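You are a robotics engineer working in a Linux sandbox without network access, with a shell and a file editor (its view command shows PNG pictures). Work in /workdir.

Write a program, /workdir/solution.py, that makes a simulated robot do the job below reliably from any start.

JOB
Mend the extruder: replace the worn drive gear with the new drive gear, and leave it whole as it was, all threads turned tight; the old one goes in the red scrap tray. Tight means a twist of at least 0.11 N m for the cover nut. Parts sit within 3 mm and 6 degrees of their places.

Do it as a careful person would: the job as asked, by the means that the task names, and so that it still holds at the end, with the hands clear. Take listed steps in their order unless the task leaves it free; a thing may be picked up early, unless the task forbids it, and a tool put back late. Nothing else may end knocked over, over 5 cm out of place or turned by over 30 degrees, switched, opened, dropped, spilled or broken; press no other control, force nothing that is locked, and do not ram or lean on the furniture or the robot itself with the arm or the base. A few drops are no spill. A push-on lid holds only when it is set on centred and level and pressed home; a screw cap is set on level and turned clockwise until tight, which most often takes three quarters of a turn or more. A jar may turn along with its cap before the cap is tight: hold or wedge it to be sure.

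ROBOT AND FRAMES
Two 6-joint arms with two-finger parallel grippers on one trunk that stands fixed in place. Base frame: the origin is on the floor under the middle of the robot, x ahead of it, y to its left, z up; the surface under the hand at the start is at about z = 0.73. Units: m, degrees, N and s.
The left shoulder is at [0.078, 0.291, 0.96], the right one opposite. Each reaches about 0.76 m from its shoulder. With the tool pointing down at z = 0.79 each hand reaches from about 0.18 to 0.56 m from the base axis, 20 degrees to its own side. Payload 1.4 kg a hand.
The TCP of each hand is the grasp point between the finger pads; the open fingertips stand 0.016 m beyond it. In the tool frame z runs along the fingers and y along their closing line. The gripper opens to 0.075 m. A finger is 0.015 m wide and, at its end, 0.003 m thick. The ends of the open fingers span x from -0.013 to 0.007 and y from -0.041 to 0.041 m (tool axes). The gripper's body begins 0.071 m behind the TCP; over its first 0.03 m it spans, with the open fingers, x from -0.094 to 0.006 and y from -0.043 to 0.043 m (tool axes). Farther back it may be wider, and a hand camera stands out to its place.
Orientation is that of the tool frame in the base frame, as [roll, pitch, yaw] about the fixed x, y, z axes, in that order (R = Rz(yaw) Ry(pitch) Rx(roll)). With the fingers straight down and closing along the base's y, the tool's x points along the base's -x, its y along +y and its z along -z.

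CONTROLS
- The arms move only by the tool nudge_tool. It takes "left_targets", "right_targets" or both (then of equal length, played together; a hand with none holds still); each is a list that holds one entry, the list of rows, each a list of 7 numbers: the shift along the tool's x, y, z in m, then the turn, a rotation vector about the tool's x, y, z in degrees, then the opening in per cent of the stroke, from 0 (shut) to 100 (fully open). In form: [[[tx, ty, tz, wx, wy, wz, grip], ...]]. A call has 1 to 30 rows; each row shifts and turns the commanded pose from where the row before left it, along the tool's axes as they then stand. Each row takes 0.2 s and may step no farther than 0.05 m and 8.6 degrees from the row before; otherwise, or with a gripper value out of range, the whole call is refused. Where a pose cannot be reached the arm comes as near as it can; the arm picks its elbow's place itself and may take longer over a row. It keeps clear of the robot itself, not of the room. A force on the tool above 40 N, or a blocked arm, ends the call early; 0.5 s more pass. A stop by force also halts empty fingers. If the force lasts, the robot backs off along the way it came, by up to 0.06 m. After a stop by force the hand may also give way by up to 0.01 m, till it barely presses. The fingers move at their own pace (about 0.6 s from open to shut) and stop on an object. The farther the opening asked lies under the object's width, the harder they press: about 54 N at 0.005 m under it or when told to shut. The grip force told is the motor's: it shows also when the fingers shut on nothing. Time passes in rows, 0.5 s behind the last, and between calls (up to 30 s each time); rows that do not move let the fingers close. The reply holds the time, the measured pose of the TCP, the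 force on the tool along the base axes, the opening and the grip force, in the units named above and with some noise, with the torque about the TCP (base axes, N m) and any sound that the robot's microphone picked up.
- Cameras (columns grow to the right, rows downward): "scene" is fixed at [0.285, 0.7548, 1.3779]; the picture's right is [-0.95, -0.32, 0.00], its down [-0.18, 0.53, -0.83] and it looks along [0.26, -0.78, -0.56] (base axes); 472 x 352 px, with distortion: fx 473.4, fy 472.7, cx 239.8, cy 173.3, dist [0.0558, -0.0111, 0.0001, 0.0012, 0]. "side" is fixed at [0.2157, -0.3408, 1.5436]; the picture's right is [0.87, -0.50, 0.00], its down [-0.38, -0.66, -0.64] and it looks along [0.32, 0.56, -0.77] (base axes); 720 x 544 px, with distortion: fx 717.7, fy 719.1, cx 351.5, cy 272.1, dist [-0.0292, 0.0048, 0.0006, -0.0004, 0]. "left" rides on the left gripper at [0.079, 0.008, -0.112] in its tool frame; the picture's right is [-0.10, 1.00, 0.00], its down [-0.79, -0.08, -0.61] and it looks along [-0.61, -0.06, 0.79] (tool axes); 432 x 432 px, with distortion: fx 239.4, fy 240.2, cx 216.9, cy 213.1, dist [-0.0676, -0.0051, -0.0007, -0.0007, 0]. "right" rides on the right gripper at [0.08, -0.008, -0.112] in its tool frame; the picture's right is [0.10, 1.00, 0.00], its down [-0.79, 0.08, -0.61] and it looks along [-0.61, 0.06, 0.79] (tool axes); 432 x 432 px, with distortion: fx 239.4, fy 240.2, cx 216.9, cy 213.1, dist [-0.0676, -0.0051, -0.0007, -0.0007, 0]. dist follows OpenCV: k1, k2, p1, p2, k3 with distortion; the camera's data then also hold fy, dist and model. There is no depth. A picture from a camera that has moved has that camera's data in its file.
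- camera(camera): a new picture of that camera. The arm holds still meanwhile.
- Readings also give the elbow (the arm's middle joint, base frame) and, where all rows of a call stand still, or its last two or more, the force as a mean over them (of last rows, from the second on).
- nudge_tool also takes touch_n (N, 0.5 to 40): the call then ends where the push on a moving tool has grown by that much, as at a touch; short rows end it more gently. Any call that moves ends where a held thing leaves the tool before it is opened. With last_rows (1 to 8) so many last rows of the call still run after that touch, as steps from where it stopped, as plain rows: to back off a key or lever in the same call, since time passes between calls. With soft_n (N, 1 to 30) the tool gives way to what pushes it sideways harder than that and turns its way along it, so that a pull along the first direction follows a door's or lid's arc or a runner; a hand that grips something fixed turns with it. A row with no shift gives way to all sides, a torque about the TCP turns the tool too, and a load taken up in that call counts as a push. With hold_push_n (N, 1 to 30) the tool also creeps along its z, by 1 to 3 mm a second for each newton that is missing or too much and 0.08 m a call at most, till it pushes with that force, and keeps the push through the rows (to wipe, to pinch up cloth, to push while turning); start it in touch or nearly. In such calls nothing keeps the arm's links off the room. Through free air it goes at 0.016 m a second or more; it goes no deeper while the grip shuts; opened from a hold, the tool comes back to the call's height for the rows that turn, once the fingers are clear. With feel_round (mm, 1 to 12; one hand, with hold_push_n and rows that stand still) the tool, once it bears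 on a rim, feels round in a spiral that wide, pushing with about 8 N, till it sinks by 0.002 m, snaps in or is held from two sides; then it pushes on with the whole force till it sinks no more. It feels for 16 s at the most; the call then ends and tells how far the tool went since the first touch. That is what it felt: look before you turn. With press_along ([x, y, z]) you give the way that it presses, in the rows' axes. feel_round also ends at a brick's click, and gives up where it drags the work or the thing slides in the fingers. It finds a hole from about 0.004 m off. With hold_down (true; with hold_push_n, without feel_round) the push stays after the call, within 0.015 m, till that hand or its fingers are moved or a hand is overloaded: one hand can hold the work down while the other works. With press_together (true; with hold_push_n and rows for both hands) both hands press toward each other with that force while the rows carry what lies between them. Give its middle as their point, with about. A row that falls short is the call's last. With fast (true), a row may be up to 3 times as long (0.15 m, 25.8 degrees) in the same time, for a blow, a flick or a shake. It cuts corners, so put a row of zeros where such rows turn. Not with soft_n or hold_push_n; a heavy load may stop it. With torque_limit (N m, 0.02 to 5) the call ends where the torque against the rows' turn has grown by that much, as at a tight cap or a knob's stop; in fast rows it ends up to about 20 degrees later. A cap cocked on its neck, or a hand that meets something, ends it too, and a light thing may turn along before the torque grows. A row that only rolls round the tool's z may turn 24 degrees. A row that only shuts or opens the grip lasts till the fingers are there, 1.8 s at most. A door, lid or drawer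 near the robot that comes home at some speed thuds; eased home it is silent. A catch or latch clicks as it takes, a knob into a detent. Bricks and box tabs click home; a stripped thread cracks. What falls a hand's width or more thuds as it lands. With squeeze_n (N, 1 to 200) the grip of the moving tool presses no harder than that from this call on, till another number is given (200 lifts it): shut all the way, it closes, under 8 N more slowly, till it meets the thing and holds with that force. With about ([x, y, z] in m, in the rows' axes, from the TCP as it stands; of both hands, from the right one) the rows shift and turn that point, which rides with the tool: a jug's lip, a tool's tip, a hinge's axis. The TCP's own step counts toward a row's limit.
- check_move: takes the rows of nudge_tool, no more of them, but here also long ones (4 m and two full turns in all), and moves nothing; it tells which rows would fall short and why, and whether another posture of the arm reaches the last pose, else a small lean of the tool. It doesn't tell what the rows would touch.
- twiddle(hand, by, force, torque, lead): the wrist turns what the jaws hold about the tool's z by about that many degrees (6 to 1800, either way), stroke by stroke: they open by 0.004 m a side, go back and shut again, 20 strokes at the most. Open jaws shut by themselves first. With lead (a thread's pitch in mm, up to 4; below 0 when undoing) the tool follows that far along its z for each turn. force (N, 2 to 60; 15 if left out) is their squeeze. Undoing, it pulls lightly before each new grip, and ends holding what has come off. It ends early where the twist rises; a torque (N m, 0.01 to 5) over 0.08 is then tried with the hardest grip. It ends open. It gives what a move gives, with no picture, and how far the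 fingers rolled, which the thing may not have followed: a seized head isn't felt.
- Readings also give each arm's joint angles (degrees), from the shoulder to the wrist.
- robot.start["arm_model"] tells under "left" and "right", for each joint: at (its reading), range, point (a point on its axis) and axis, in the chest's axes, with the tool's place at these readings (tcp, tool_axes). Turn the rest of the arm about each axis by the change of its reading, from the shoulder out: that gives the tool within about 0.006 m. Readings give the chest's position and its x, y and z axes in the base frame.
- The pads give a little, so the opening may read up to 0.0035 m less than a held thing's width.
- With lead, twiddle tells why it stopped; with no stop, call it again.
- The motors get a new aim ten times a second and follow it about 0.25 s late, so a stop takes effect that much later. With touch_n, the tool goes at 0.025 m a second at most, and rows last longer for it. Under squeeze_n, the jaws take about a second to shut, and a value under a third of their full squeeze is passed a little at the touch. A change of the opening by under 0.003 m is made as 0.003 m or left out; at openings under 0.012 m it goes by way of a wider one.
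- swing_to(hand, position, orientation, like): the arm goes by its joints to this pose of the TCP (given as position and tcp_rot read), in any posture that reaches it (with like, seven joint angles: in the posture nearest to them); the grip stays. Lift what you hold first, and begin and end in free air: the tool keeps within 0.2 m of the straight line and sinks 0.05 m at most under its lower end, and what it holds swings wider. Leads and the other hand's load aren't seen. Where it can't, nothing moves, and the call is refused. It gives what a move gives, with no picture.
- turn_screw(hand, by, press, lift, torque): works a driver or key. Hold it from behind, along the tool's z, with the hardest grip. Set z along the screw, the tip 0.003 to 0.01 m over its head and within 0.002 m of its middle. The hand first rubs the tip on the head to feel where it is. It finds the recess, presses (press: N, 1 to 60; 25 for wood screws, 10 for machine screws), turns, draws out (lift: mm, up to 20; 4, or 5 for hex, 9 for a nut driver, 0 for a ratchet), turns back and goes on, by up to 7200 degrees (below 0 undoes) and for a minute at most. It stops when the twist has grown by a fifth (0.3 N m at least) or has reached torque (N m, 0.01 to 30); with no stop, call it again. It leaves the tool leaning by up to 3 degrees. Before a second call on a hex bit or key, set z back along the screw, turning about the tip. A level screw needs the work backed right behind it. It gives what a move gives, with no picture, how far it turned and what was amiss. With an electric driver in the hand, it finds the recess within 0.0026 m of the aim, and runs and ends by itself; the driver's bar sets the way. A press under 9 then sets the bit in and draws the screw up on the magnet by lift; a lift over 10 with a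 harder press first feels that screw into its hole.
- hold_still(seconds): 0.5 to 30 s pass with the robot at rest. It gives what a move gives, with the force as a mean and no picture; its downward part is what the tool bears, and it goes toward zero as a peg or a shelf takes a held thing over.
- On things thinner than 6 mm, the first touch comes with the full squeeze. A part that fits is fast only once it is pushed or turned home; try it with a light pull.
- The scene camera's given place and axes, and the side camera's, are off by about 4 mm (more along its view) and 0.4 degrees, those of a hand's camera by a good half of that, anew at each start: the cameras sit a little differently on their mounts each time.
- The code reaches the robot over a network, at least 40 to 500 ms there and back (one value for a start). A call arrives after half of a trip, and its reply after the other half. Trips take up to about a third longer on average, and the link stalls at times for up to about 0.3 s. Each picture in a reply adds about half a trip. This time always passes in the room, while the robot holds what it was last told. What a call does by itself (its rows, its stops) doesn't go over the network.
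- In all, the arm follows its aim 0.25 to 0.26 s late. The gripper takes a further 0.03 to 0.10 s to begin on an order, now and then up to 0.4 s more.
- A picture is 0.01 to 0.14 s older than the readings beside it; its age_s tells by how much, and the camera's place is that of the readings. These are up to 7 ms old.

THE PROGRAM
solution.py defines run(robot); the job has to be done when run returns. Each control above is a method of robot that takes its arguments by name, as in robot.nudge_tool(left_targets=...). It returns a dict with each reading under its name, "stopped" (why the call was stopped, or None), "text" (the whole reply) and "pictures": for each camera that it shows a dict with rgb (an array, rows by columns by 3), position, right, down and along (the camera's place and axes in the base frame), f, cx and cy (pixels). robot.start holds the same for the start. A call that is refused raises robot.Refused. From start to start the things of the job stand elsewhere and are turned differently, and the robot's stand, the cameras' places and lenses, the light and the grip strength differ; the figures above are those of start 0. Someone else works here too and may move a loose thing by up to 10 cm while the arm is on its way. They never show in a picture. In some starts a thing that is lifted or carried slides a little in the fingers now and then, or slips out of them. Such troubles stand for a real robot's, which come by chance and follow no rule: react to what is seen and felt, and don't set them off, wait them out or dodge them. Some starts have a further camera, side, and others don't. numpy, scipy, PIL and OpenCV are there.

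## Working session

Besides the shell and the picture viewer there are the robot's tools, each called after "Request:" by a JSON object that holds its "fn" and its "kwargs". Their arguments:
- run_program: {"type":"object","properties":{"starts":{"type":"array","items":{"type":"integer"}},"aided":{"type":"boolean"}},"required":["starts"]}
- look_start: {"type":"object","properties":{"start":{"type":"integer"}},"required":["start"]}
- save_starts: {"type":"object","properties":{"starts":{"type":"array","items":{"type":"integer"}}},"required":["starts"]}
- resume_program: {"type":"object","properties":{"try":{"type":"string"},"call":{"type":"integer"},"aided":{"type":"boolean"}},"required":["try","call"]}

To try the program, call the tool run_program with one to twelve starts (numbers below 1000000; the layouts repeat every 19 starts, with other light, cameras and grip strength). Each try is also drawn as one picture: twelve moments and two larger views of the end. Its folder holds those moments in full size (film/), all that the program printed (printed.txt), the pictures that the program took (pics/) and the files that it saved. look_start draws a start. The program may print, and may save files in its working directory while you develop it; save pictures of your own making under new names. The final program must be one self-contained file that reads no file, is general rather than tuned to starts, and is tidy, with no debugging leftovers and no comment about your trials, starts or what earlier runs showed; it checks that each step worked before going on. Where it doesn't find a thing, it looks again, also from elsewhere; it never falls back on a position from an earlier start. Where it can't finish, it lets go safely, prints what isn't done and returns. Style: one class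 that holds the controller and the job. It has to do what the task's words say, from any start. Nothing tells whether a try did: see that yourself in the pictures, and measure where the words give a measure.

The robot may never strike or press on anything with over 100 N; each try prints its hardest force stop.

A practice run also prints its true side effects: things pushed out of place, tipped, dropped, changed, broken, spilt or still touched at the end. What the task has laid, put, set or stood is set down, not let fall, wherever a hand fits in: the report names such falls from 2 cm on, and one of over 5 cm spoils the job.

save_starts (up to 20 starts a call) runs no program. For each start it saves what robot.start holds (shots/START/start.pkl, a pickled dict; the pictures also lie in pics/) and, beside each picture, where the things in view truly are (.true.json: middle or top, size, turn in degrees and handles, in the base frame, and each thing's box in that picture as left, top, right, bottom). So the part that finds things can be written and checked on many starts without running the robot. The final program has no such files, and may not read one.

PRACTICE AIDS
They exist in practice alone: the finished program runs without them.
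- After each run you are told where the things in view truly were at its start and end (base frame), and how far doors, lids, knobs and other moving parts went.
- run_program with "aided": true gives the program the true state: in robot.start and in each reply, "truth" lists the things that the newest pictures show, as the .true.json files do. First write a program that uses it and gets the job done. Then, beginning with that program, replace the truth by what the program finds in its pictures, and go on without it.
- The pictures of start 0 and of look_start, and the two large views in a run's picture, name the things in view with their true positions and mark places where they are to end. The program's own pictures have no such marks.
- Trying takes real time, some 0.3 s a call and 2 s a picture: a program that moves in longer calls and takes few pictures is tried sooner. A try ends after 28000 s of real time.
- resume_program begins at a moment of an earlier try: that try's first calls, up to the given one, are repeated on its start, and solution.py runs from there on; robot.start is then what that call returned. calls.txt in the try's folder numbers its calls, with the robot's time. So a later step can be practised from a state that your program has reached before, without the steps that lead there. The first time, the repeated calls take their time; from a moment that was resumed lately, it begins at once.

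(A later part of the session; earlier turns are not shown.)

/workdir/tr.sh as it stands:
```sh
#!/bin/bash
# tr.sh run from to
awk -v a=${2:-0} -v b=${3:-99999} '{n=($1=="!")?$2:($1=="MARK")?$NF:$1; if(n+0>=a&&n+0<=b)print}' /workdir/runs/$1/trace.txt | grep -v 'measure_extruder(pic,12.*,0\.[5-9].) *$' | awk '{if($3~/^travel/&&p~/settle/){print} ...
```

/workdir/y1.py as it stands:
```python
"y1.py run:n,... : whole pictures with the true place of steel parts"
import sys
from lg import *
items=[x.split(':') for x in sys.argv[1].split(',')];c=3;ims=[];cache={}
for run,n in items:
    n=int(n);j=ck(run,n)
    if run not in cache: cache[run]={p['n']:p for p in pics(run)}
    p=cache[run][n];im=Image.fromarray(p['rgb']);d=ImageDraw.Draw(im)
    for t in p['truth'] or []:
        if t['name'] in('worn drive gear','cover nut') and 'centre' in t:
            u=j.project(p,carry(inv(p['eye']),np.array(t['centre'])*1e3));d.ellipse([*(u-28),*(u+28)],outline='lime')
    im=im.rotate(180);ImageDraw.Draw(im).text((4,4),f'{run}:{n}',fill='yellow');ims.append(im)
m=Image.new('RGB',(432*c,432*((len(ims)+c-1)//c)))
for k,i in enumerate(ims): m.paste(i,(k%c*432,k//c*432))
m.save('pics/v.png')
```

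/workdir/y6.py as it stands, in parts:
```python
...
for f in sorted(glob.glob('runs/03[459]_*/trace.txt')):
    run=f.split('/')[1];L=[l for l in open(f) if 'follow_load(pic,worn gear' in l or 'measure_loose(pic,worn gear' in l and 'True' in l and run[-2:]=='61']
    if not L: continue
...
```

```bash
cd /workdir && export OMP_NUM_THREADS=1 OPENBLAS_NUM_THREADS=1 && grep -n 'MARK' runs/040_start63/trace.txt | tail -4; W=200 ./tr.sh 040_start63 160 345 | sed -f F.sed | grep -vE 'follow_load|settle|glide|set_down|let_go|measure_extruder|upside|travel' | cut -c1-165 | sed 's/measure_loose(pic,/ml(/' | awk '/put_on cover call/{f=1} f' | head -100
```

```text
205:MARK take_off cover call 113
230:MARK scrap worn gear call 126
266:MARK put_on new gear call 146
400:MARK put_on cover call 211
MARK put_on cover call 211
 211 548 put_on(cover)
 211 548 set_on(cover)
 211 548 fetch(cover)
 211 548 pick_up(cover,[496.4 207.3 758. ],[-11.8 168.2])
 213 555 ml(cover,24,0.10) -> False [496.4 207.3 744.2]<-33.5 120.9 -63.2 y76 t0> q0.00 TRUE [550. 154. 743.] y-11 t0 
 213 555 find(cover)
 213 555 inspect(cover,[496.4 207.3 742.4])
 215 557 ml(cover,26,3,0.55) -> False [496.4 207.3 744.2]<-33.5 120.9 -63.2 y76 t0> q0.21 TRUE [550. 154. 743.] y-11 t0 
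 215 557 inspect(cover,[496.4 207.3 742.4]) -> False 
 218 567 spot_coloured(pic,cover) -> ([554.3 165.2 742.4]) 
 218 567 inspect(cover,[554.3 165.2 742.4],0.55)
 220 572 ml(cover,26,3,0.55) -> True [558.7 161.2 744.9]<27.0 72.6 -62.5 y79 t2> q0.95 TRUE [550. 154. 743.] y-11 t0 
 220 572 inspect(cover,[554.3 165.2 742.4],0.55) -> True 
 220 572 put_on(cover)
 220 572 set_on(cover)
 220 572 fetch(cover)
 220 572 pick_up(cover,[558.7 161.3 758.7],[ -8.5 171.5])
 223 583 ml(cover,24,3) -> True [559.8 158.9 745.6]<28.2 70.1 -61.8 y80 t1> q1.00 TRUE [550. 154. 743.] y-11 t0 
 225 587 ml(cover,8,3) -> True [559.3 156.1 745.2]<27.5 67.3 -62.2 y80 t1> q1.00 TRUE [550. 154. 743.] y-11 t0 
 227 590 ml(cover,8,3) -> True [559.2 155.9 745.2]<27.4 67.1 -62.2 y80 t1> q1.00 TRUE [550. 154. 743.] y-11 t0 
 229 594 ml(cover,8,3) -> True [559. 155.8 745.3]<27.2 67.1 -62.1 y80 t1> q1.00 TRUE [550. 154. 743.] y-11 t0 
 231 597 ml(cover,8,3) -> True [559.2 155.6 745.2]<27.4 66.8 -62.2 y80 t1> q1.00 TRUE [550. 154. 743.] y-11 t0 
 234 602 find(cover)
 234 602 inspect(cover,[559.2 155.6 742.4])
 236 608 ml(cover,26,3,0.55) -> True [558.8 162.4 744.6]<27.2 73.7 -62.7 y79 t2> q0.93 TRUE [550. 154. 743.] y-11 t0 
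 236 608 inspect(cover,[559.2 155.6 742.4]) -> True 
 236 608 put_on(cover)
 236 608 set_on(cover)
 236 608 fetch(cover)
 236 608 pick_up(cover,[558.7 162.5 758.4],[ -8.5 171.5])
 239 620 ml(cover,24,3) -> True [559.7 158.2 745.5]<28.0 69.5 -61.9 y80 t1> q1.00 TRUE [550. 154. 743.] y-11 t0 
 241 624 ml(cover,8,3) -> True [559.1 155.8 745.5]<27.3 67.0 -61.9 y80 t1> q1.00 TRUE [550. 154. 743.] y-11 t0 
 243 627 ml(cover,8,3) -> True [559.1 155.7 745.1]<27.4 66.9 -62.3 y80 t1> q1.00 TRUE [550. 154. 743.] y-11 t0 
 245 630 ml(cover,8,3) -> True [558.9 155.8 745. ]<27.1 67.1 -62.4 y80 t1> q1.00 TRUE [550. 154. 743.] y-11 t0 
 247 634 ml(cover,8,3) -> True [559. 155.6 745.4]<27.2 66.9 -62.0 y80 t1> q1.00 TRUE [550. 154. 743.] y-11 t0 
 250 639 find(cover)
 250 639 inspect(cover,[559. 155.6 742.4])
 252 645 ml(cover,26,3,0.55) -> False [559. 155.6 745.4]<27.2 66.9 -62.0 y80 t1> q0.92 TRUE [550. 154. 743.] y-11 t0 
 252 645 inspect(cover,[559. 155.6 742.4]) -> False 
 255 654 spot_coloured(pic,cover) -> ([555.9 169.9 742.4]) 
 255 654 inspect(cover,[555.9 169.9 742.4],0.55)
 257 658 ml(cover,26,3,0.55) -> False [559. 155.6 745.4]<27.2 66.9 -62.0 y80 t1> q0.95 TRUE [550. 154. 743.] y-11 t0 
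 257 658 inspect(cover,[555.9 169.9 742.4],0.55) -> False 
 259 664 spot_coloured(pic,cover) -> ([554. 167.4 742.4]) 
 259 664 inspect(cover,[554. 167.4 742.4],0.48)
 261 668 ml(cover,26,3,0.48) -> False [559. 155.6 745.4]<27.2 66.9 -62.0 y80 t1> q0.96 TRUE [550. 154. 743.] y-11 t0 
 261 668 inspect(cover,[554. 167.4 742.4],0.48) -> False 
 263 676 spot_coloured(pic,cover) -> ([550.5 165.8 742.4]) 
 263 676 inspect(cover,[550.5 165.8 742.4],0.41)
 265 682 ml(cover,26,3,0.41) -> True [567.2 161.7 750.9]<35.7 72.8 -56.5 y79 t2> q0.86 TRUE [550. 154. 743.] y-11 t0 
 265 682 inspect(cover,[550.5 165.8 742.4],0.41) -> True 
 265 682 put_on(cover)
 265 682 set_on(cover)
 265 682 fetch(cover)
 265 682 pick_up(cover,[567.3 161.8 764.7],[ -8.5 171.5])
 268 694 ml(cover,24,3) -> False [567.2 161.7 750.9]<35.7 72.8 -56.5 y79 t2> q1.00 TRUE [550. 154. 743.] y-11 t0 
 268 694 find(cover)
 268 694 inspect(cover,[567.2 161.7 742.4])
 270 699 ml(cover,26,3,0.55) -> False [567.2 161.7 750.9]<35.7 72.8 -56.5 y79 t2> q0.87 TRUE [550. 154. 743.] y-11 t0 
 270 699 inspect(cover,[567.2 161.7 742.4]) -> False 
 273 709 spot_coloured(pic,cover) -> ([588. 155.2 742.4]) 
 273 709 inspect(cover,[588. 155.2 742.4],0.55)
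 275 713 ml(cover,26,3,0.55) -> False [567.2 161.7 750.9]<35.7 72.8 -56.5 y79 t2> q0.41 TRUE [550. 154. 743.] y-11 t0 
 275 713 inspect(cover,[588. 155.2 742.4],0.55) -> False 
 277 721 spot_coloured(pic,cover) -> ([556.9 175.7 742.4]) 
 277 721 inspect(cover,[556.9 175.7 742.4],0.55)
 279 725 ml(cover,26,3,0.55) -> False [567.2 161.7 750.9]<35.7 72.8 -56.5 y79 t2> q0.54 TRUE [550. 154. 743.] y-11 t0 
 279 725 inspect(cover,[556.9 175.7 742.4],0.55) -> False 
 281 735 spot_coloured(pic,cover) -> ([542.6 168.4 742.4]) 
 281 735 inspect(cover,[542.6 168.4 742.4],0.55)
 283 740 ml(cover,26,3,0.55) -> False [567.2 161.7 750.9]<35.7 72.8 -56.5 y79 t2> q0.91 TRUE [550. 154. 743.] y-11 t0 
 283 740 inspect(cover,[542.6 168.4 742.4],0.55) -> False 
 285 749 spot_coloured(pic,cover) -> ([542.7 171.2 742.4]) 
 285 749 inspect(cover,[542.7 171.2 742.4],0.48)
 287 754 ml(cover,26,3,0.48) -> True [559.4 163.6 745. ]<27.8 75.0 -62.4 y80 t2> q0.97 TRUE [550. 154. 743.] y-11 t0 
 287 754 inspect(cover,[542.7 171.2 742.4],0.48) -> True 
 287 754 put_on(cover)
 287 754 set_on(cover)
 287 754 fetch(cover)
 287 754 pick_up(cover,[559.4 163.7 758.8],[ -8.1 171.9])
 290 765 ml(cover,24,3) -> False [559.4 163.6 745. ]<27.8 75.0 -62.4 y80 t2> q1.00 TRUE [550. 154. 743.] y-11 t0 
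 292 769 ml(cover,8,3) -> False [559.4 163.6 745. ]<27.8 75.0 -62.4 y80 t2> q1.00 TRUE [550. 154. 743.] y-11 t0 
 294 773 ml(cover,8,3) -> False [559.4 163.6 745. ]<27.8 75.0 -62.4 y80 t2> q1.00 TRUE [550. 154. 743.] y-11 t0 
 296 776 ml(cover,8,3) -> False [559.4 163.6 745. ]<27.8 75.0 -62.4 y80 t2> q1.00 TRUE [550. 154. 743.] y-11 t0 
 298 779 ml(cover,8,3) -> False [559.4 163.6 745. ]<27.8 75.0 -62.4 y80 t2> q1.00 TRUE [550. 154. 743.] y-11 t0 
 301 785 find(cover)
 301 785 inspect(cover,[559.4 163.6 742.4])
 303 790 ml(cover,26,3,0.55) -> False [559.4 163.6 745. ]<27.8 75.0 -62.4 y80 t2> q0.94 TRUE [550. 154. 743.] y-11 t0 
 303 790 inspect(cover,[559.4 163.6 742.4]) -> False 
 306 800 spot_coloured(pic,cover) -> ([568.4 164.3 742.4]) 
 306 800 inspect(cover,[568.4 164.3 742.4],0.48)
 308 804 ml(cover,26,3,0.48) -> False [559.4 163.6 745. ]<27.8 75.0 -62.4 y80 t2> q0.96 TRUE [550. 154. 743.] y-11 t0 
 308 804 inspect(cover,[568.4 164.3 742.4],0.48) -> False 
 310 811 spot_coloured(pic,cover) -> ([554.9 169.3 742.4]) 
 310 811 inspect(cover,[554.9 169.3 742.4],0.48)
 312 815 ml(cover,26,3,0.48) -> False [559.4 163.6 745. ]<27.8 75.0 -62.4 y80 t2> q0.98 TRUE [550. 154. 743.] y-11 t0 
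 312 815 inspect(cover,[554.9 169.3 742.4],0.48) -> False 
 314 822 spot_coloured(pic,cover) -> ([560.1 175.3 742.4]) 
 314 822 inspect(cover,[560.1 175.3 742.4],0.41)
```

```bash
cd /workdir && export OMP_NUM_THREADS=1 OPENBLAS_NUM_THREADS=1 && W=220 ./tr.sh 040_start63 220 234 | grep -vE 'upside' | cut -c1-200; W=220 ./tr.sh 040_start53 160 180 | grep -vE 'upside|follow' | cut -c1-200 | tail -22;  W=220 ./tr.sh 040_start64 154 172 | grep -vE 'upside|follow' | cut -c1-200; python3 y1.py 040_start63:223,040_start63:231,040_start64:166,040_start56:116,040_start65:187,040_start51:186
```

```text
 220 572 measure_loose(pic,cover,26,3,0.55) -> True [558.7 161.2 744.9]<27.0 72.6 -62.5 y79 t2> q0.95 TRUE [550. 154. 743.] y-11 t0 body [525. 80. 780.] t0
 220 572 inspect(cover,[554.3 165.2 742.4],0.55) -> True 
 220 572 put_on(cover)
 220 572 set_on(cover)
 220 572 fetch(cover)
 220 572 pick_up(cover,[558.7 161.3 758.7],[ -8.5 171.5])
 222 583 travel(<23.8 72.6 -16.6 y-11 t19>,52,True) -> <23.8 73.1 -17.2 y-11 t19> w51.5 g0 F[0. 0. 0.6] Mz-0.02
 223 583 measure_loose(pic,cover,24,3) -> True [559.8 158.9 745.6]<28.2 70.1 -61.8 y80 t1> q1.00 TRUE [550. 154. 743.] y-11 t0 body [525. 80. 780.] t0
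 224 587 settle(<24.5 70.5 -44.1 y-10 t21>) -> True <29.3 77.0 -36.2 y-10 t22> w51.4 g0 F[1.6 0.9 2.6] Mz-0.06
 225 587 measure_loose(pic,cover,8,3) -> True [559.3 156.1 745.2]<27.5 67.3 -62.2 y80 t1> q1.00 TRUE [550. 154. 743.] y-11 t0 body [525. 80. 780.] t0
 226 590 settle(<23.9 67.9 -44.4 y-10 t21>) -> True <29.4 76.6 -36.3 y-10 t22> w51.4 g0 F[0. 2.7 2.1] Mz-0.04
 227 590 measure_loose(pic,cover,8,3) -> True [559.2 155.9 745.2]<27.4 67.1 -62.2 y80 t1> q1.00 TRUE [550. 154. 743.] y-11 t0 body [525. 80. 780.] t0
 228 594 settle(<23.8 67.7 -44.4 y-10 t21>) -> True <28.9 76.5 -36.1 y-10 t21> w51.4 g0 F[-0.3 3.3 1.7] Mz-0.05
 229 594 measure_loose(pic,cover,8,3) -> True [559. 155.8 745.3]<27.2 67.1 -62.1 y80 t1> q1.00 TRUE [550. 154. 743.] y-11 t0 body [525. 79. 780.] t0
 230 597 settle(<23.6 67.7 -44.4 y-10 t21>) -> True <28.8 76.3 -36.5 y-10 t21> w51.4 g0 F[-0.4 2.4 1.3] Mz-0.06
 231 597 measure_loose(pic,cover,8,3) -> True [559.2 155.6 745.2]<27.4 66.8 -62.2 y80 t1> q1.00 TRUE [550. 154. 743.] y-11 t0 body [525. 79. 780.] t0
 232 600 settle(<23.8 67.4 -44.4 y-10 t21>) -> True <28.4 76.1 -37.0 y-10 t21> w51.4 g0 F[0.3 2.9 2.6] Mz-0.08
 234 602 find(cover)
 234 602 inspect(cover,[559.2 155.6 742.4])
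 ! 170 None stops so far: 1, the hardest at 40 N
 170 498 settle(<-4.3 69.1 -46.6 y-5 t23>) -> True <8.7 79.1 -30.9 y-4 t26> w51.8 g0 F[-0.7 6.6 8.6] Mz-0.12
 171 498 measure_loose(pic,cover,8,3) -> True [528.2 143.5 744.6]<-0.8 67.5 -64.9 y85 t1> q0.99 TRUE [523. 151. 743.] y-5 t0 body [526. 79. 780.] t0
 ! 172 None stops so far: 1, the hardest at 40 N
 172 502 settle(<-5.1 68.0 -47.2 y-5 t23>) -> True <8.4 78.9 -31.5 y-4 t25> w51.8 g0 F[-1. 9.1 9. ] Mz-0.08
 ! 173 None stops so far: 1, the hardest at 40 N
 ! 174 None stops so far: 1, the hardest at 40 N
 174 504 find(cover)
 174 504 inspect(cover,[528.2 143.5 744.6])
 ! 175 None stops so far: 1, the hardest at 40 N
 175 510 travel(<-0.6 71.4 -15.2 y-94 t22>,62,False) -> <-9.7 54.4 -6.5 y-96 t25> w61.9 g0 F[2.9 1.5 8. ] Mz0.05
 176 510 measure_loose(pic,cover,26,3,0.55) -> True [527.1 143.8 745. ]<-1.9 67.8 -64.5 y85 t1> q0.92 TRUE [523. 151. 743.] y-5 t0 body [526. 82. 782.] t3
 176 510 inspect(cover,[528.2 143.5 744.6]) -> True 
 176 510 put_on(cover)
 176 510 set_on(cover)
 176 510 fetch(cover)
 176 510 pick_up(cover,[527.2 143.8 758.8],[ -4.9 175.1])
 ! 177 None stops so far: 1, the hardest at 40 N
 ! 178 None stops so far: 1, the hardest at 40 N
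 178 524 travel(<-6.1 68.2 -18.8 y-5 t23>,52,True) -> <-17.6 49.9 -6.3 y-8 t21> w51.8 g0 F[-3.6 2.2 10. ] Mz-0.10
 179 524 measure_loose(pic,cover,24,3) -> True [529.4 145.7 743.6]<0.4 69.7 -65.9 y85 t1> q1.00 TRUE [523. 151. 743.] y-5 t0 body [525. 79. 780.] t0
 ! 180 None stops so far: 1, the hardest at 40 N
 154 402 measure_loose(pic,cover,6,0.10) -> True [513.9 252.9 745.2]<-8.3 120.5 -64.0 y84 t1> q0.99 TRUE [514. 249. 743.] y-6 t0 body [525. 130. 780.] t0
 154 402 offer(cover,-90,0)
 155 406 find(cover)
 155 406 inspect(cover,[519. 214.4 744.2])
 156 410 travel(<-3.7 85.4 -15.2 y-86 t20>,62,False) -> <-2.5 85.0 -12.2 y-86 t20> w62.2 g0 F[-0.6 -0.3 1. ] Mz0.01
 157 410 measure_loose(pic,cover,26,3,0.55) -> False [519. 214.4 865.4]<-3.5 82.1 56.2 y56 t2> q0.43 TRUE [531. 194. 743.] y-21 t0 body [525. 130. 780.] t0
 157 410 inspect(cover,[519. 214.4 744.2]) -> False 
 158 416 travel(<-2.5 85.0 72.0 y-86 t20>,75,False) -> <-2.9 84.5 67.2 y-86 t20> w75.0 g0 F[ 1.2 0. -0.9] Mz0.02
 159 419 travel(<-81.1 95.2 94.8 y-61 t0>,75,False) -> <-80.7 93.9 92.9 y-61 t0> w75.0 g0 F[ 2.2 -0.7 1.5] Mz0.02
 160 419 spot_coloured(pic,cover) -> ([519.2 203.2 744.2]) 
 160 419 inspect(cover,[519.2 203.2 744.2],0.48)
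 161 422 travel(<-3.5 74.2 -15.2 y-87 t20>,62,False) -> <-2.0 74.2 -10.5 y-87 t20> w61.9 g0 F[0.1 0.2 1.2] Mz0.02
 162 422 measure_loose(pic,cover,26,3,0.48) -> True [531.1 196.3 745.6]<8.6 63.8 -63.6 y70 t1> q0.96 TRUE [531. 194. 743.] y-21 t0 body [525. 130. 780.] t0
 162 422 inspect(cover,[519.2 203.2 744.2],0.48) -> True 
 162 422 put_on(cover)
 162 422 set_on(cover)
 162 422 fetch(cover)
 162 422 pick_up(cover,[531.2 196.3 759.4],[-20.3 159.7])
 164 434 travel(<5.1 65.1 -17.9 y-20 t21>,52,True) -> <11.5 66.5 12.9 y-20 t23> w51.8 g0 F[-3.5 2.1 9.1] Mz-0.12
 165 434 measure_loose(pic,cover,24,3) -> True [530.6 194.8 743.3]<8.2 62.3 -65.9 y69 t1> q1.00 TRUE [531. 194. 743.] y-21 t0 body [525. 130. 781.] t1
 166 437 settle(<4.6 63.6 -48.2 y-21 t21>) -> True <13.5 67.3 10.3 y-21 t24> w51.8 g0 F[-8.4 5.7 22.3] Mz-0.28
 167 437 measure_loose(pic,cover,8,3) -> True [530.8 194.5 741.4]<8.4 62.0 -67.8 y69 t1> q0.99 TRUE [531. 193. 743.] y-21 t0 body [525. 131. 781.] t2
 168 441 settle(<4.8 63.2 -50.1 y-21 t21>) -> True <13.7 67.2 10.4 y-21 t23> w51.8 g0 F[-8.7 4.8 22.8] Mz-0.29
 169 441 measure_loose(pic,cover,8,3) -> True [531.1 194.4 741. ]<8.7 61.9 -68.2 y69 t1> q1.00 TRUE [531. 193. 743.] y-21 t0 body [525. 131. 781.] t2
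 170 444 settle(<5.1 63.1 -50.5 y-21 t21>) -> True <14.0 67.1 10.5 y-21 t23> w51.8 g0 F[-7.9 5.9 22.3] Mz-0.25
 171 444 measure_loose(pic,cover,8,3) -> True [530.9 194.1 741.1]<8.4 61.6 -68.2 y69 t1> q1.00 TRUE [531. 193. 743.] y-21 t0 body [526. 131. 781.] t2Traceback (most recent call last):
  File "/workdir/y1.py", line 8, in <module>
    p=cache[run][n];im=Image.fromarray(p['rgb']);d=ImageDraw.Draw(im)
      ~~~~~~~~~~^^^
KeyError: 166
```

View /workdir/pics/v.png

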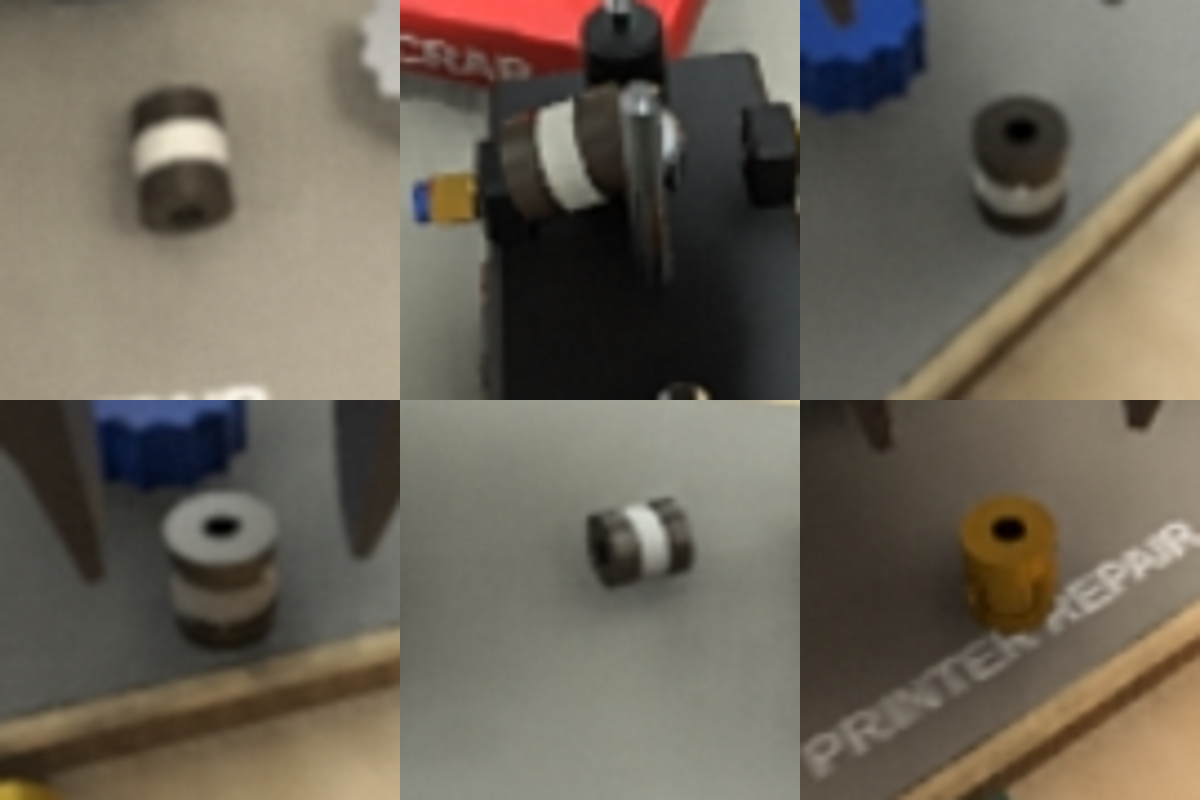

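```bash
cd /workdir && export OMP_NUM_THREADS=1 OPENBLAS_NUM_THREADS=1 && f(){ W=200 ./tr.sh $1 $2 $3 | sed -f F.sed | grep -vE 'follow_load|glide|set_down|let_go|measure_extruder|upside.*False|set_on|put_on|fetch|inspect.*->|scrap\(' | cut -c1-165 | sed 's/measure_loose(pic,/ml(/'; }; f 040_start51 183 204 | head -32; echo; f 040_start66 121 150 | head -42; echo;  f 040_start56 113 122 | head -12; f 040_start65 184 194 | head -12
```

```text
 183 550 ml(cover nut 1,6,0.10) -> True [376.9 133.1 741.9]<-158.5 60.3 -72.3 y-61 t1> q0.94 TRUE [369. 139. 737.] y-100 t0 
 183 550 offer(cover nut 1,2.34,0)
 ! 184 None heard: thud
 184 555 find(cover nut 1)
 184 555 inspect(cover nut 1,[472.5 115.9 744.5])
 185 558 travel(<-67.6 45.0 -13.0 y-24 t26>,41,False) -> <-66.2 44.3 -8.8 y-24 t26> w40.9 g0 
 186 558 ml(cover nut 1,26,3,0.55) -> False [472.5 115.9 867.7]<-63.0 43.0 53.6 y-43 t0> q0.40 TRUE [477. 116. 746.] y-81 t0 
 187 565 travel(<-66.2 44.3 72.0 y-24 t26>,75,False) -> <-66.1 44.4 69.9 y-24 t26> w74.9 g0 
 188 568 travel(<-134.2 76.6 94.5 y26 t0>,75,False) -> <-133.7 76.9 95.9 y26 t0> w74.9 g0 
 189 568 spot_steel(pic,cover nut 1) -> ([484. 110.4 744.5],[508.9 55.5 744.5],[511.6 88.8 813.5],[336. 86.2 735.5],[377.7 85.9 735.5]) 
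 189 568 inspect(cover nut 1,[484. 110.4 744.5],0.55)
 190 603 travel(<-56.5 38.2 -13.0 y-9 t26>,41,False) -> <-55.8 37.4 -8.8 y-9 t26> w40.9 g0 
 191 603 ml(cover nut 1,26,3,0.55) -> False [472.5 115.9 867.7]<-63.0 43.0 53.6 y-43 t0> q0.52 TRUE [477. 116. 746.] y-81 t0 
 191 603 inspect(cover nut 1,[508.9 55.5 744.5],0.55)
 192 609 travel(<-31.2 -15.1 59.0 y-29 t26>,41,False) -> <-29.7 -13.4 64.1 y-28 t27> w40.9 g0 
 193 609 ml(cover nut 1,26,3,0.55) -> False [472.5 115.9 867.7]<-63.0 43.0 53.6 y-43 t0> q0.39 TRUE [477. 116. 746.] y-81 t0 
 193 609 inspect(cover nut 1,[511.6 88.8 813.5],0.55)
 194 614 travel(<-28.5 17.8 56.0 y-25 t26>,41,False) -> <-27.9 18.5 61.4 y-25 t26> w40.9 g0 
 195 614 ml(cover nut 1,26,3,0.55) -> False [472.5 115.9 867.7]<-63.0 43.0 53.6 y-43 t0> q0.38 TRUE [477. 116. 746.] y-81 t0 
 196 621 travel(<-107.9 141.6 94.5 y-74 t15>,75,False) -> <-106.3 140.8 93.8 y-74 t15> w74.9 g0 
 197 621 spot_steel(pic,cover nut 1) -> ([487.3 112.6 744.5],[434.7 70. 744.5],[434.4 36.9 744.5],[547.3 120.2 744.5],[508.4 101. 744.5],[481.9 16.4 744.5]) 
 197 621 inspect(cover nut 1,[487.3 112.6 744.5],0.48)
 198 656 travel(<-53.2 40.4 -13.0 y-9 t26>,41,False) -> <-52.2 39.1 -9.6 y-9 t26> w40.9 g0 
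 199 656 ml(cover nut 1,26,3,0.48) -> True [521.9 100.3 756.7]<-15.0 18.6 -48.7 y81 t90> q0.59 TRUE [477. 116. 746.] y-81 t0 
 199 656 tip_over(cover nut 1)
 200 663 travel(<-52.2 39.1 72.0 y-9 t26>,75,False) -> <-51.7 39.2 70.3 y-9 t26> w74.9 g0 
 201 666 travel(<-109.2 68.4 94.5 y-73 t0>,75,False) -> <-107.7 70.0 95.8 y-73 t1> w74.9 g0 
 202 666 choose_spot(pic,cover nut 1) -> -117.84 [375.6 133.1 735.5] E[535.6 73.1 805.5] lean26 off[ 0.2 -0.9 0.3 -1.9 0.3 2.9][-0.8 0.6 5.2]
 202 666 pick_up(cover nut 1,[521.9 100.3 763.1],[81.])
 202 666 withdraw()
 204 670 travel(<-107.7 70.0 124.5 y-73 t1>,None,False) -> <-106.8 70.5 122.6 y-73 t1> w74.9 g0 

 ! 122 None heard: thud
 122 369 find(worn gear)
 122 369 inspect(worn gear,[505.4 10.6 745.5])
 123 373 travel(<-13.0 -65.2 24.5 y-78 t20>,33,False) -> <-12.0 -65.8 25.5 y-78 t20> w32.8 g0 
 124 373 ml(worn gear,26,3,0.55) -> True [485. 31.6 752.4]<-32.1 -55.5 -53.7 y95 t87> q0.64 TRUE [493. 31. 747.] y5 t90 
 124 373 pick_up(worn gear,[485. 31.6 762.7],[-84.8 5.2 95.2 185.2])
 125 381 travel(<-36.2 -47.8 -15.9 y5 t20>,23,True) -> <-36.1 -47.5 -15.2 y5 t20> w22.6 g0 
 126 381 ml(worn gear,24,3) -> True [484.6 28.7 753. ]<-32.3 -58.4 -53.2 y96 t88> q0.83 TRUE [493. 31. 747.] y5 t90 
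 127 385 settle(<-36.5 -50.8 -43.3 y6 t20>) -> True <-38.7 -55.7 -27.7 y5 t20> w22.6 g0 
 128 385 ml(worn gear,8,3) -> True [484.5 29.8 752.6]<-32.7 -57.2 -53.7 y94 t88> q0.83 TRUE [493. 31. 747.] y5 t90 
 129 389 settle(<-36.6 -49.5 -43.7 y4 t20>) -> True <-39.2 -55.9 -28.4 y3 t20> w22.6 g0 
 130 389 ml(worn gear,8,3) -> True [484.9 30.2 752.6]<-32.1 -56.8 -53.7 y95 t88> q0.84 TRUE [493. 31. 747.] y5 t90 
 131 392 settle(<-36.2 -49.3 -43.7 y5 t20>) -> True <-38.8 -56.4 -29.1 y5 t20> w22.6 g0 
 132 392 ml(worn gear,8,3) -> True [485.4 30.2 751.9]<-31.8 -56.9 -54.4 y94 t88> q0.93 TRUE [493. 31. 747.] y5 t90 
 133 396 settle(<-35.7 -49.3 -44.4 y4 t20>) -> True <-38.8 -56.5 -30.1 y3 t20> w22.6 g0 
 134 396 ml(worn gear,8,3) -> True [485.4 30.3 751.8]<-31.7 -56.7 -54.4 y94 t88> q0.85 TRUE [493. 31. 747.] y5 t90 
 135 400 settle(<-35.7 -49.2 -44.5 y4 t20>) -> True <-39.0 -56.7 -30.8 y4 t20> w22.6 g0 
 137 402 find(worn gear)
 137 402 inspect(worn gear,[485.4 30.3 745.5])
 138 407 travel(<-34.8 -51.1 -7.5 y43 t20>,33,False) -> <-33.2 -52.5 -6.0 y43 t20> w33.3 g0 
 139 407 ml(worn gear,26,3,0.55) -> True [486.1 28.9 752. ]<-30.9 -58.1 -54.4 y95 t90> q0.87 TRUE [493. 31. 747.] y5 t90 
 139 407 pick_up(worn gear,[486.1 28.9 762.6],[-84.5 5.5 95.5 185.5])
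 140 415 travel(<-35.1 -50.5 -16.0 y5 t20>,23,True) -> <-32.2 -49.7 -9.5 y6 t21> w23.2 g1 
 141 415 ml(worn gear,24,3) -> True [485.5 29.7 752.9]<-31.4 -57.4 -53.6 y96 t90> q0.80 TRUE [493. 31. 747.] y5 t90 
 142 419 settle(<-35.7 -49.8 -43.1 y6 t20>) -> True <-31.9 -50.1 -12.0 y6 t21> w23.5 g1 
 143 419 ml(worn gear,8,3) -> True [484.9 29.4 751.5]<-31.9 -57.6 -55.0 y96 t90> q0.80 TRUE [493. 31. 747.] y5 t90 
 144 423 settle(<-36.2 -50.0 -44.5 y6 t20>) -> True <-31.7 -50.5 -12.2 y6 t22> w23.5 g1 
 145 423 ml(worn gear,8,3) -> True [485.2 29.1 750.9]<-31.7 -58.0 -55.6 y96 t90> q0.82 TRUE [493. 31. 747.] y5 t90 
 146 427 settle(<-35.9 -50.4 -45.1 y6 t20>) -> True <-31.9 -50.4 -12.4 y6 t21> w23.5 g1 
 147 427 ml(worn gear,8,3) -> True [485.3 29. 750.5]<-31.6 -58.0 -56.0 y96 t90> q0.80 TRUE [493. 31. 747.] y5 t90 
 148 431 settle(<-35.8 -50.4 -45.5 y6 t20>) -> True <-31.4 -50.5 -12.1 y6 t21> w23.5 g1 
 149 431 ml(worn gear,8,3) -> True [485.2 29. 750.3]<-31.7 -58.0 -56.2 y96 t90> q0.84 TRUE [493. 31. 747.] y5 t90 

 113 325 park(cover)
 114 327 find(cover)
 114 327 inspect(cover,[514.1 102.4 788.2])
 115 330 travel(<-8.8 22.0 28.8 y-83 t20>,62,False) -> <-7.6 21.3 34.0 y-83 t20> w62.2 g0 
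 116 330 ml(cover,26,3,0.55) -> False [514.1 102.4 859.7]<-8.4 18.8 50.6 y13 t2> q0.33 TRUE [497. 134. 780.] y-5 t52 
 117 337 travel(<-7.6 21.3 72.0 y-83 t20>,75,False) -> <-8.5 21.4 66.8 y-83 t20> w75.0 g0 
 118 340 travel(<-81.5 47.7 94.8 y-73 t0>,75,False) -> <-80.5 47.2 93.4 y-73 t0> w75.0 g0 
 119 340 spot_coloured(pic,cover) -> ([507.3 124.7 788.2]) 
 119 340 inspect(cover,[507.3 124.7 788.2],0.55)
 120 344 travel(<-18.2 42.8 28.8 y-36 t20>,62,False) -> <-17.1 42.1 32.4 y-36 t20> w61.9 g0 
 121 344 ml(cover,26,3,0.55) -> False [514.1 102.4 859.7]<-8.4 18.8 50.6 y13 t2> q0.45 TRUE [497. 134. 780.] y-5 t52 
 122 353 travel(<-37.3 -46.8 94.8 y27 t15>,75,False) -> <-36.9 -46.6 97.9 y27 t15> w75.0 g0 
 184 527 ml(cover,6,3) -> True [502.2 199.2 743.7]<-35.8 118.6 -65.5 y77 t1> q0.99 TRUE [487. 198. 743.] y-13 t0 
 184 527 offer(cover,-90,0)
 185 532 find(cover)
 185 532 inspect(cover,[520.5 139.5 744.2])
 186 535 travel(<-20.0 63.4 -15.2 y-64 t26>,62,False) -> <-17.9 61.9 -10.3 y-65 t26> w62.1 g0 
 187 535 ml(cover,26,3,0.55) -> False [520.5 139.5 865.6]<-18.0 59.1 56.5 y38 t4> q0.41 TRUE [500. 137. 778.] y-51 t54 
 188 542 travel(<-17.9 61.9 72.0 y-65 t26>,75,False) -> <-18.3 61.3 68.5 y-65 t26> w75.0 g0 
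 189 546 travel(<-92.6 83.6 94.8 y-69 t0>,75,False) -> <-91.7 82.2 94.2 y-70 t0> w75.0 g0 
 190 546 spot_coloured(pic,cover) -> ([522.1 126.8 744.2]) 
 190 546 inspect(cover,[522.1 126.8 744.2],0.55)
 191 550 travel(<-19.6 53.4 -15.2 y-66 t38>,62,False) -> <-18.2 54.0 -11.2 y-66 t38> w62.1 g0 
 192 550 ml(cover,26,3,0.55) -> False [520.5 139.5 865.6]<-18.0 59.1 56.5 y38 t4> q0.47 TRUE [500. 137. 778.] y-51 t54 
```

```bash
cd /workdir && export OMP_NUM_THREADS=1 OPENBLAS_NUM_THREADS=1 && python3 y1.py 040_start63:231,040_start56:121,040_start65:189,040_start51:191,040_start51:199,040_start66:134
```

```text
Traceback (most recent call last):
  File "/workdir/y1.py", line 8, in <module>
    p=cache[run][n];im=Image.fromarray(p['rgb']);d=ImageDraw.Draw(im)
      ~~~~~~~~~~^^^
KeyError: 189
```

View /workdir/pics/v.png

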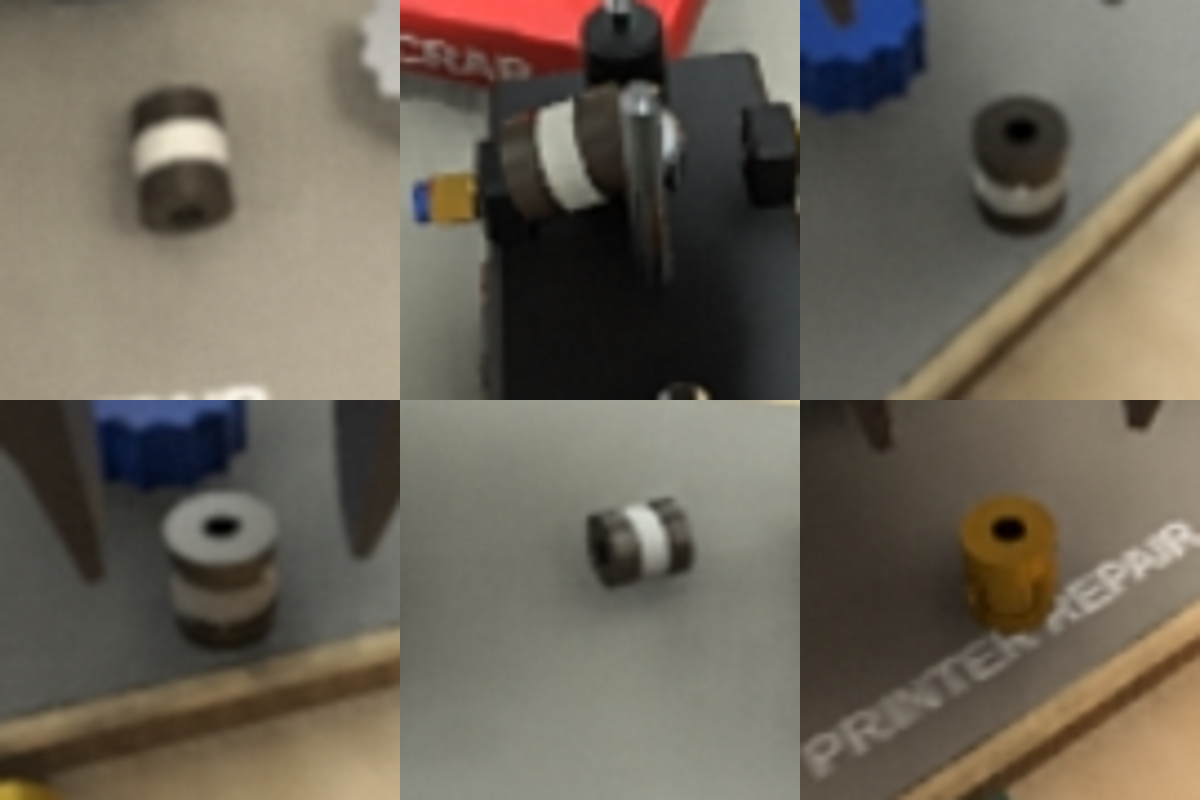

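```bash
cd /workdir && export OMP_NUM_THREADS=1 OPENBLAS_NUM_THREADS=1 && rm pics/v.png; python3 y1.py 040_start63:231,040_start56:121,040_start65:190,040_start51:191,040_start51:199,040_start66:134
```

```text
(no output)
```

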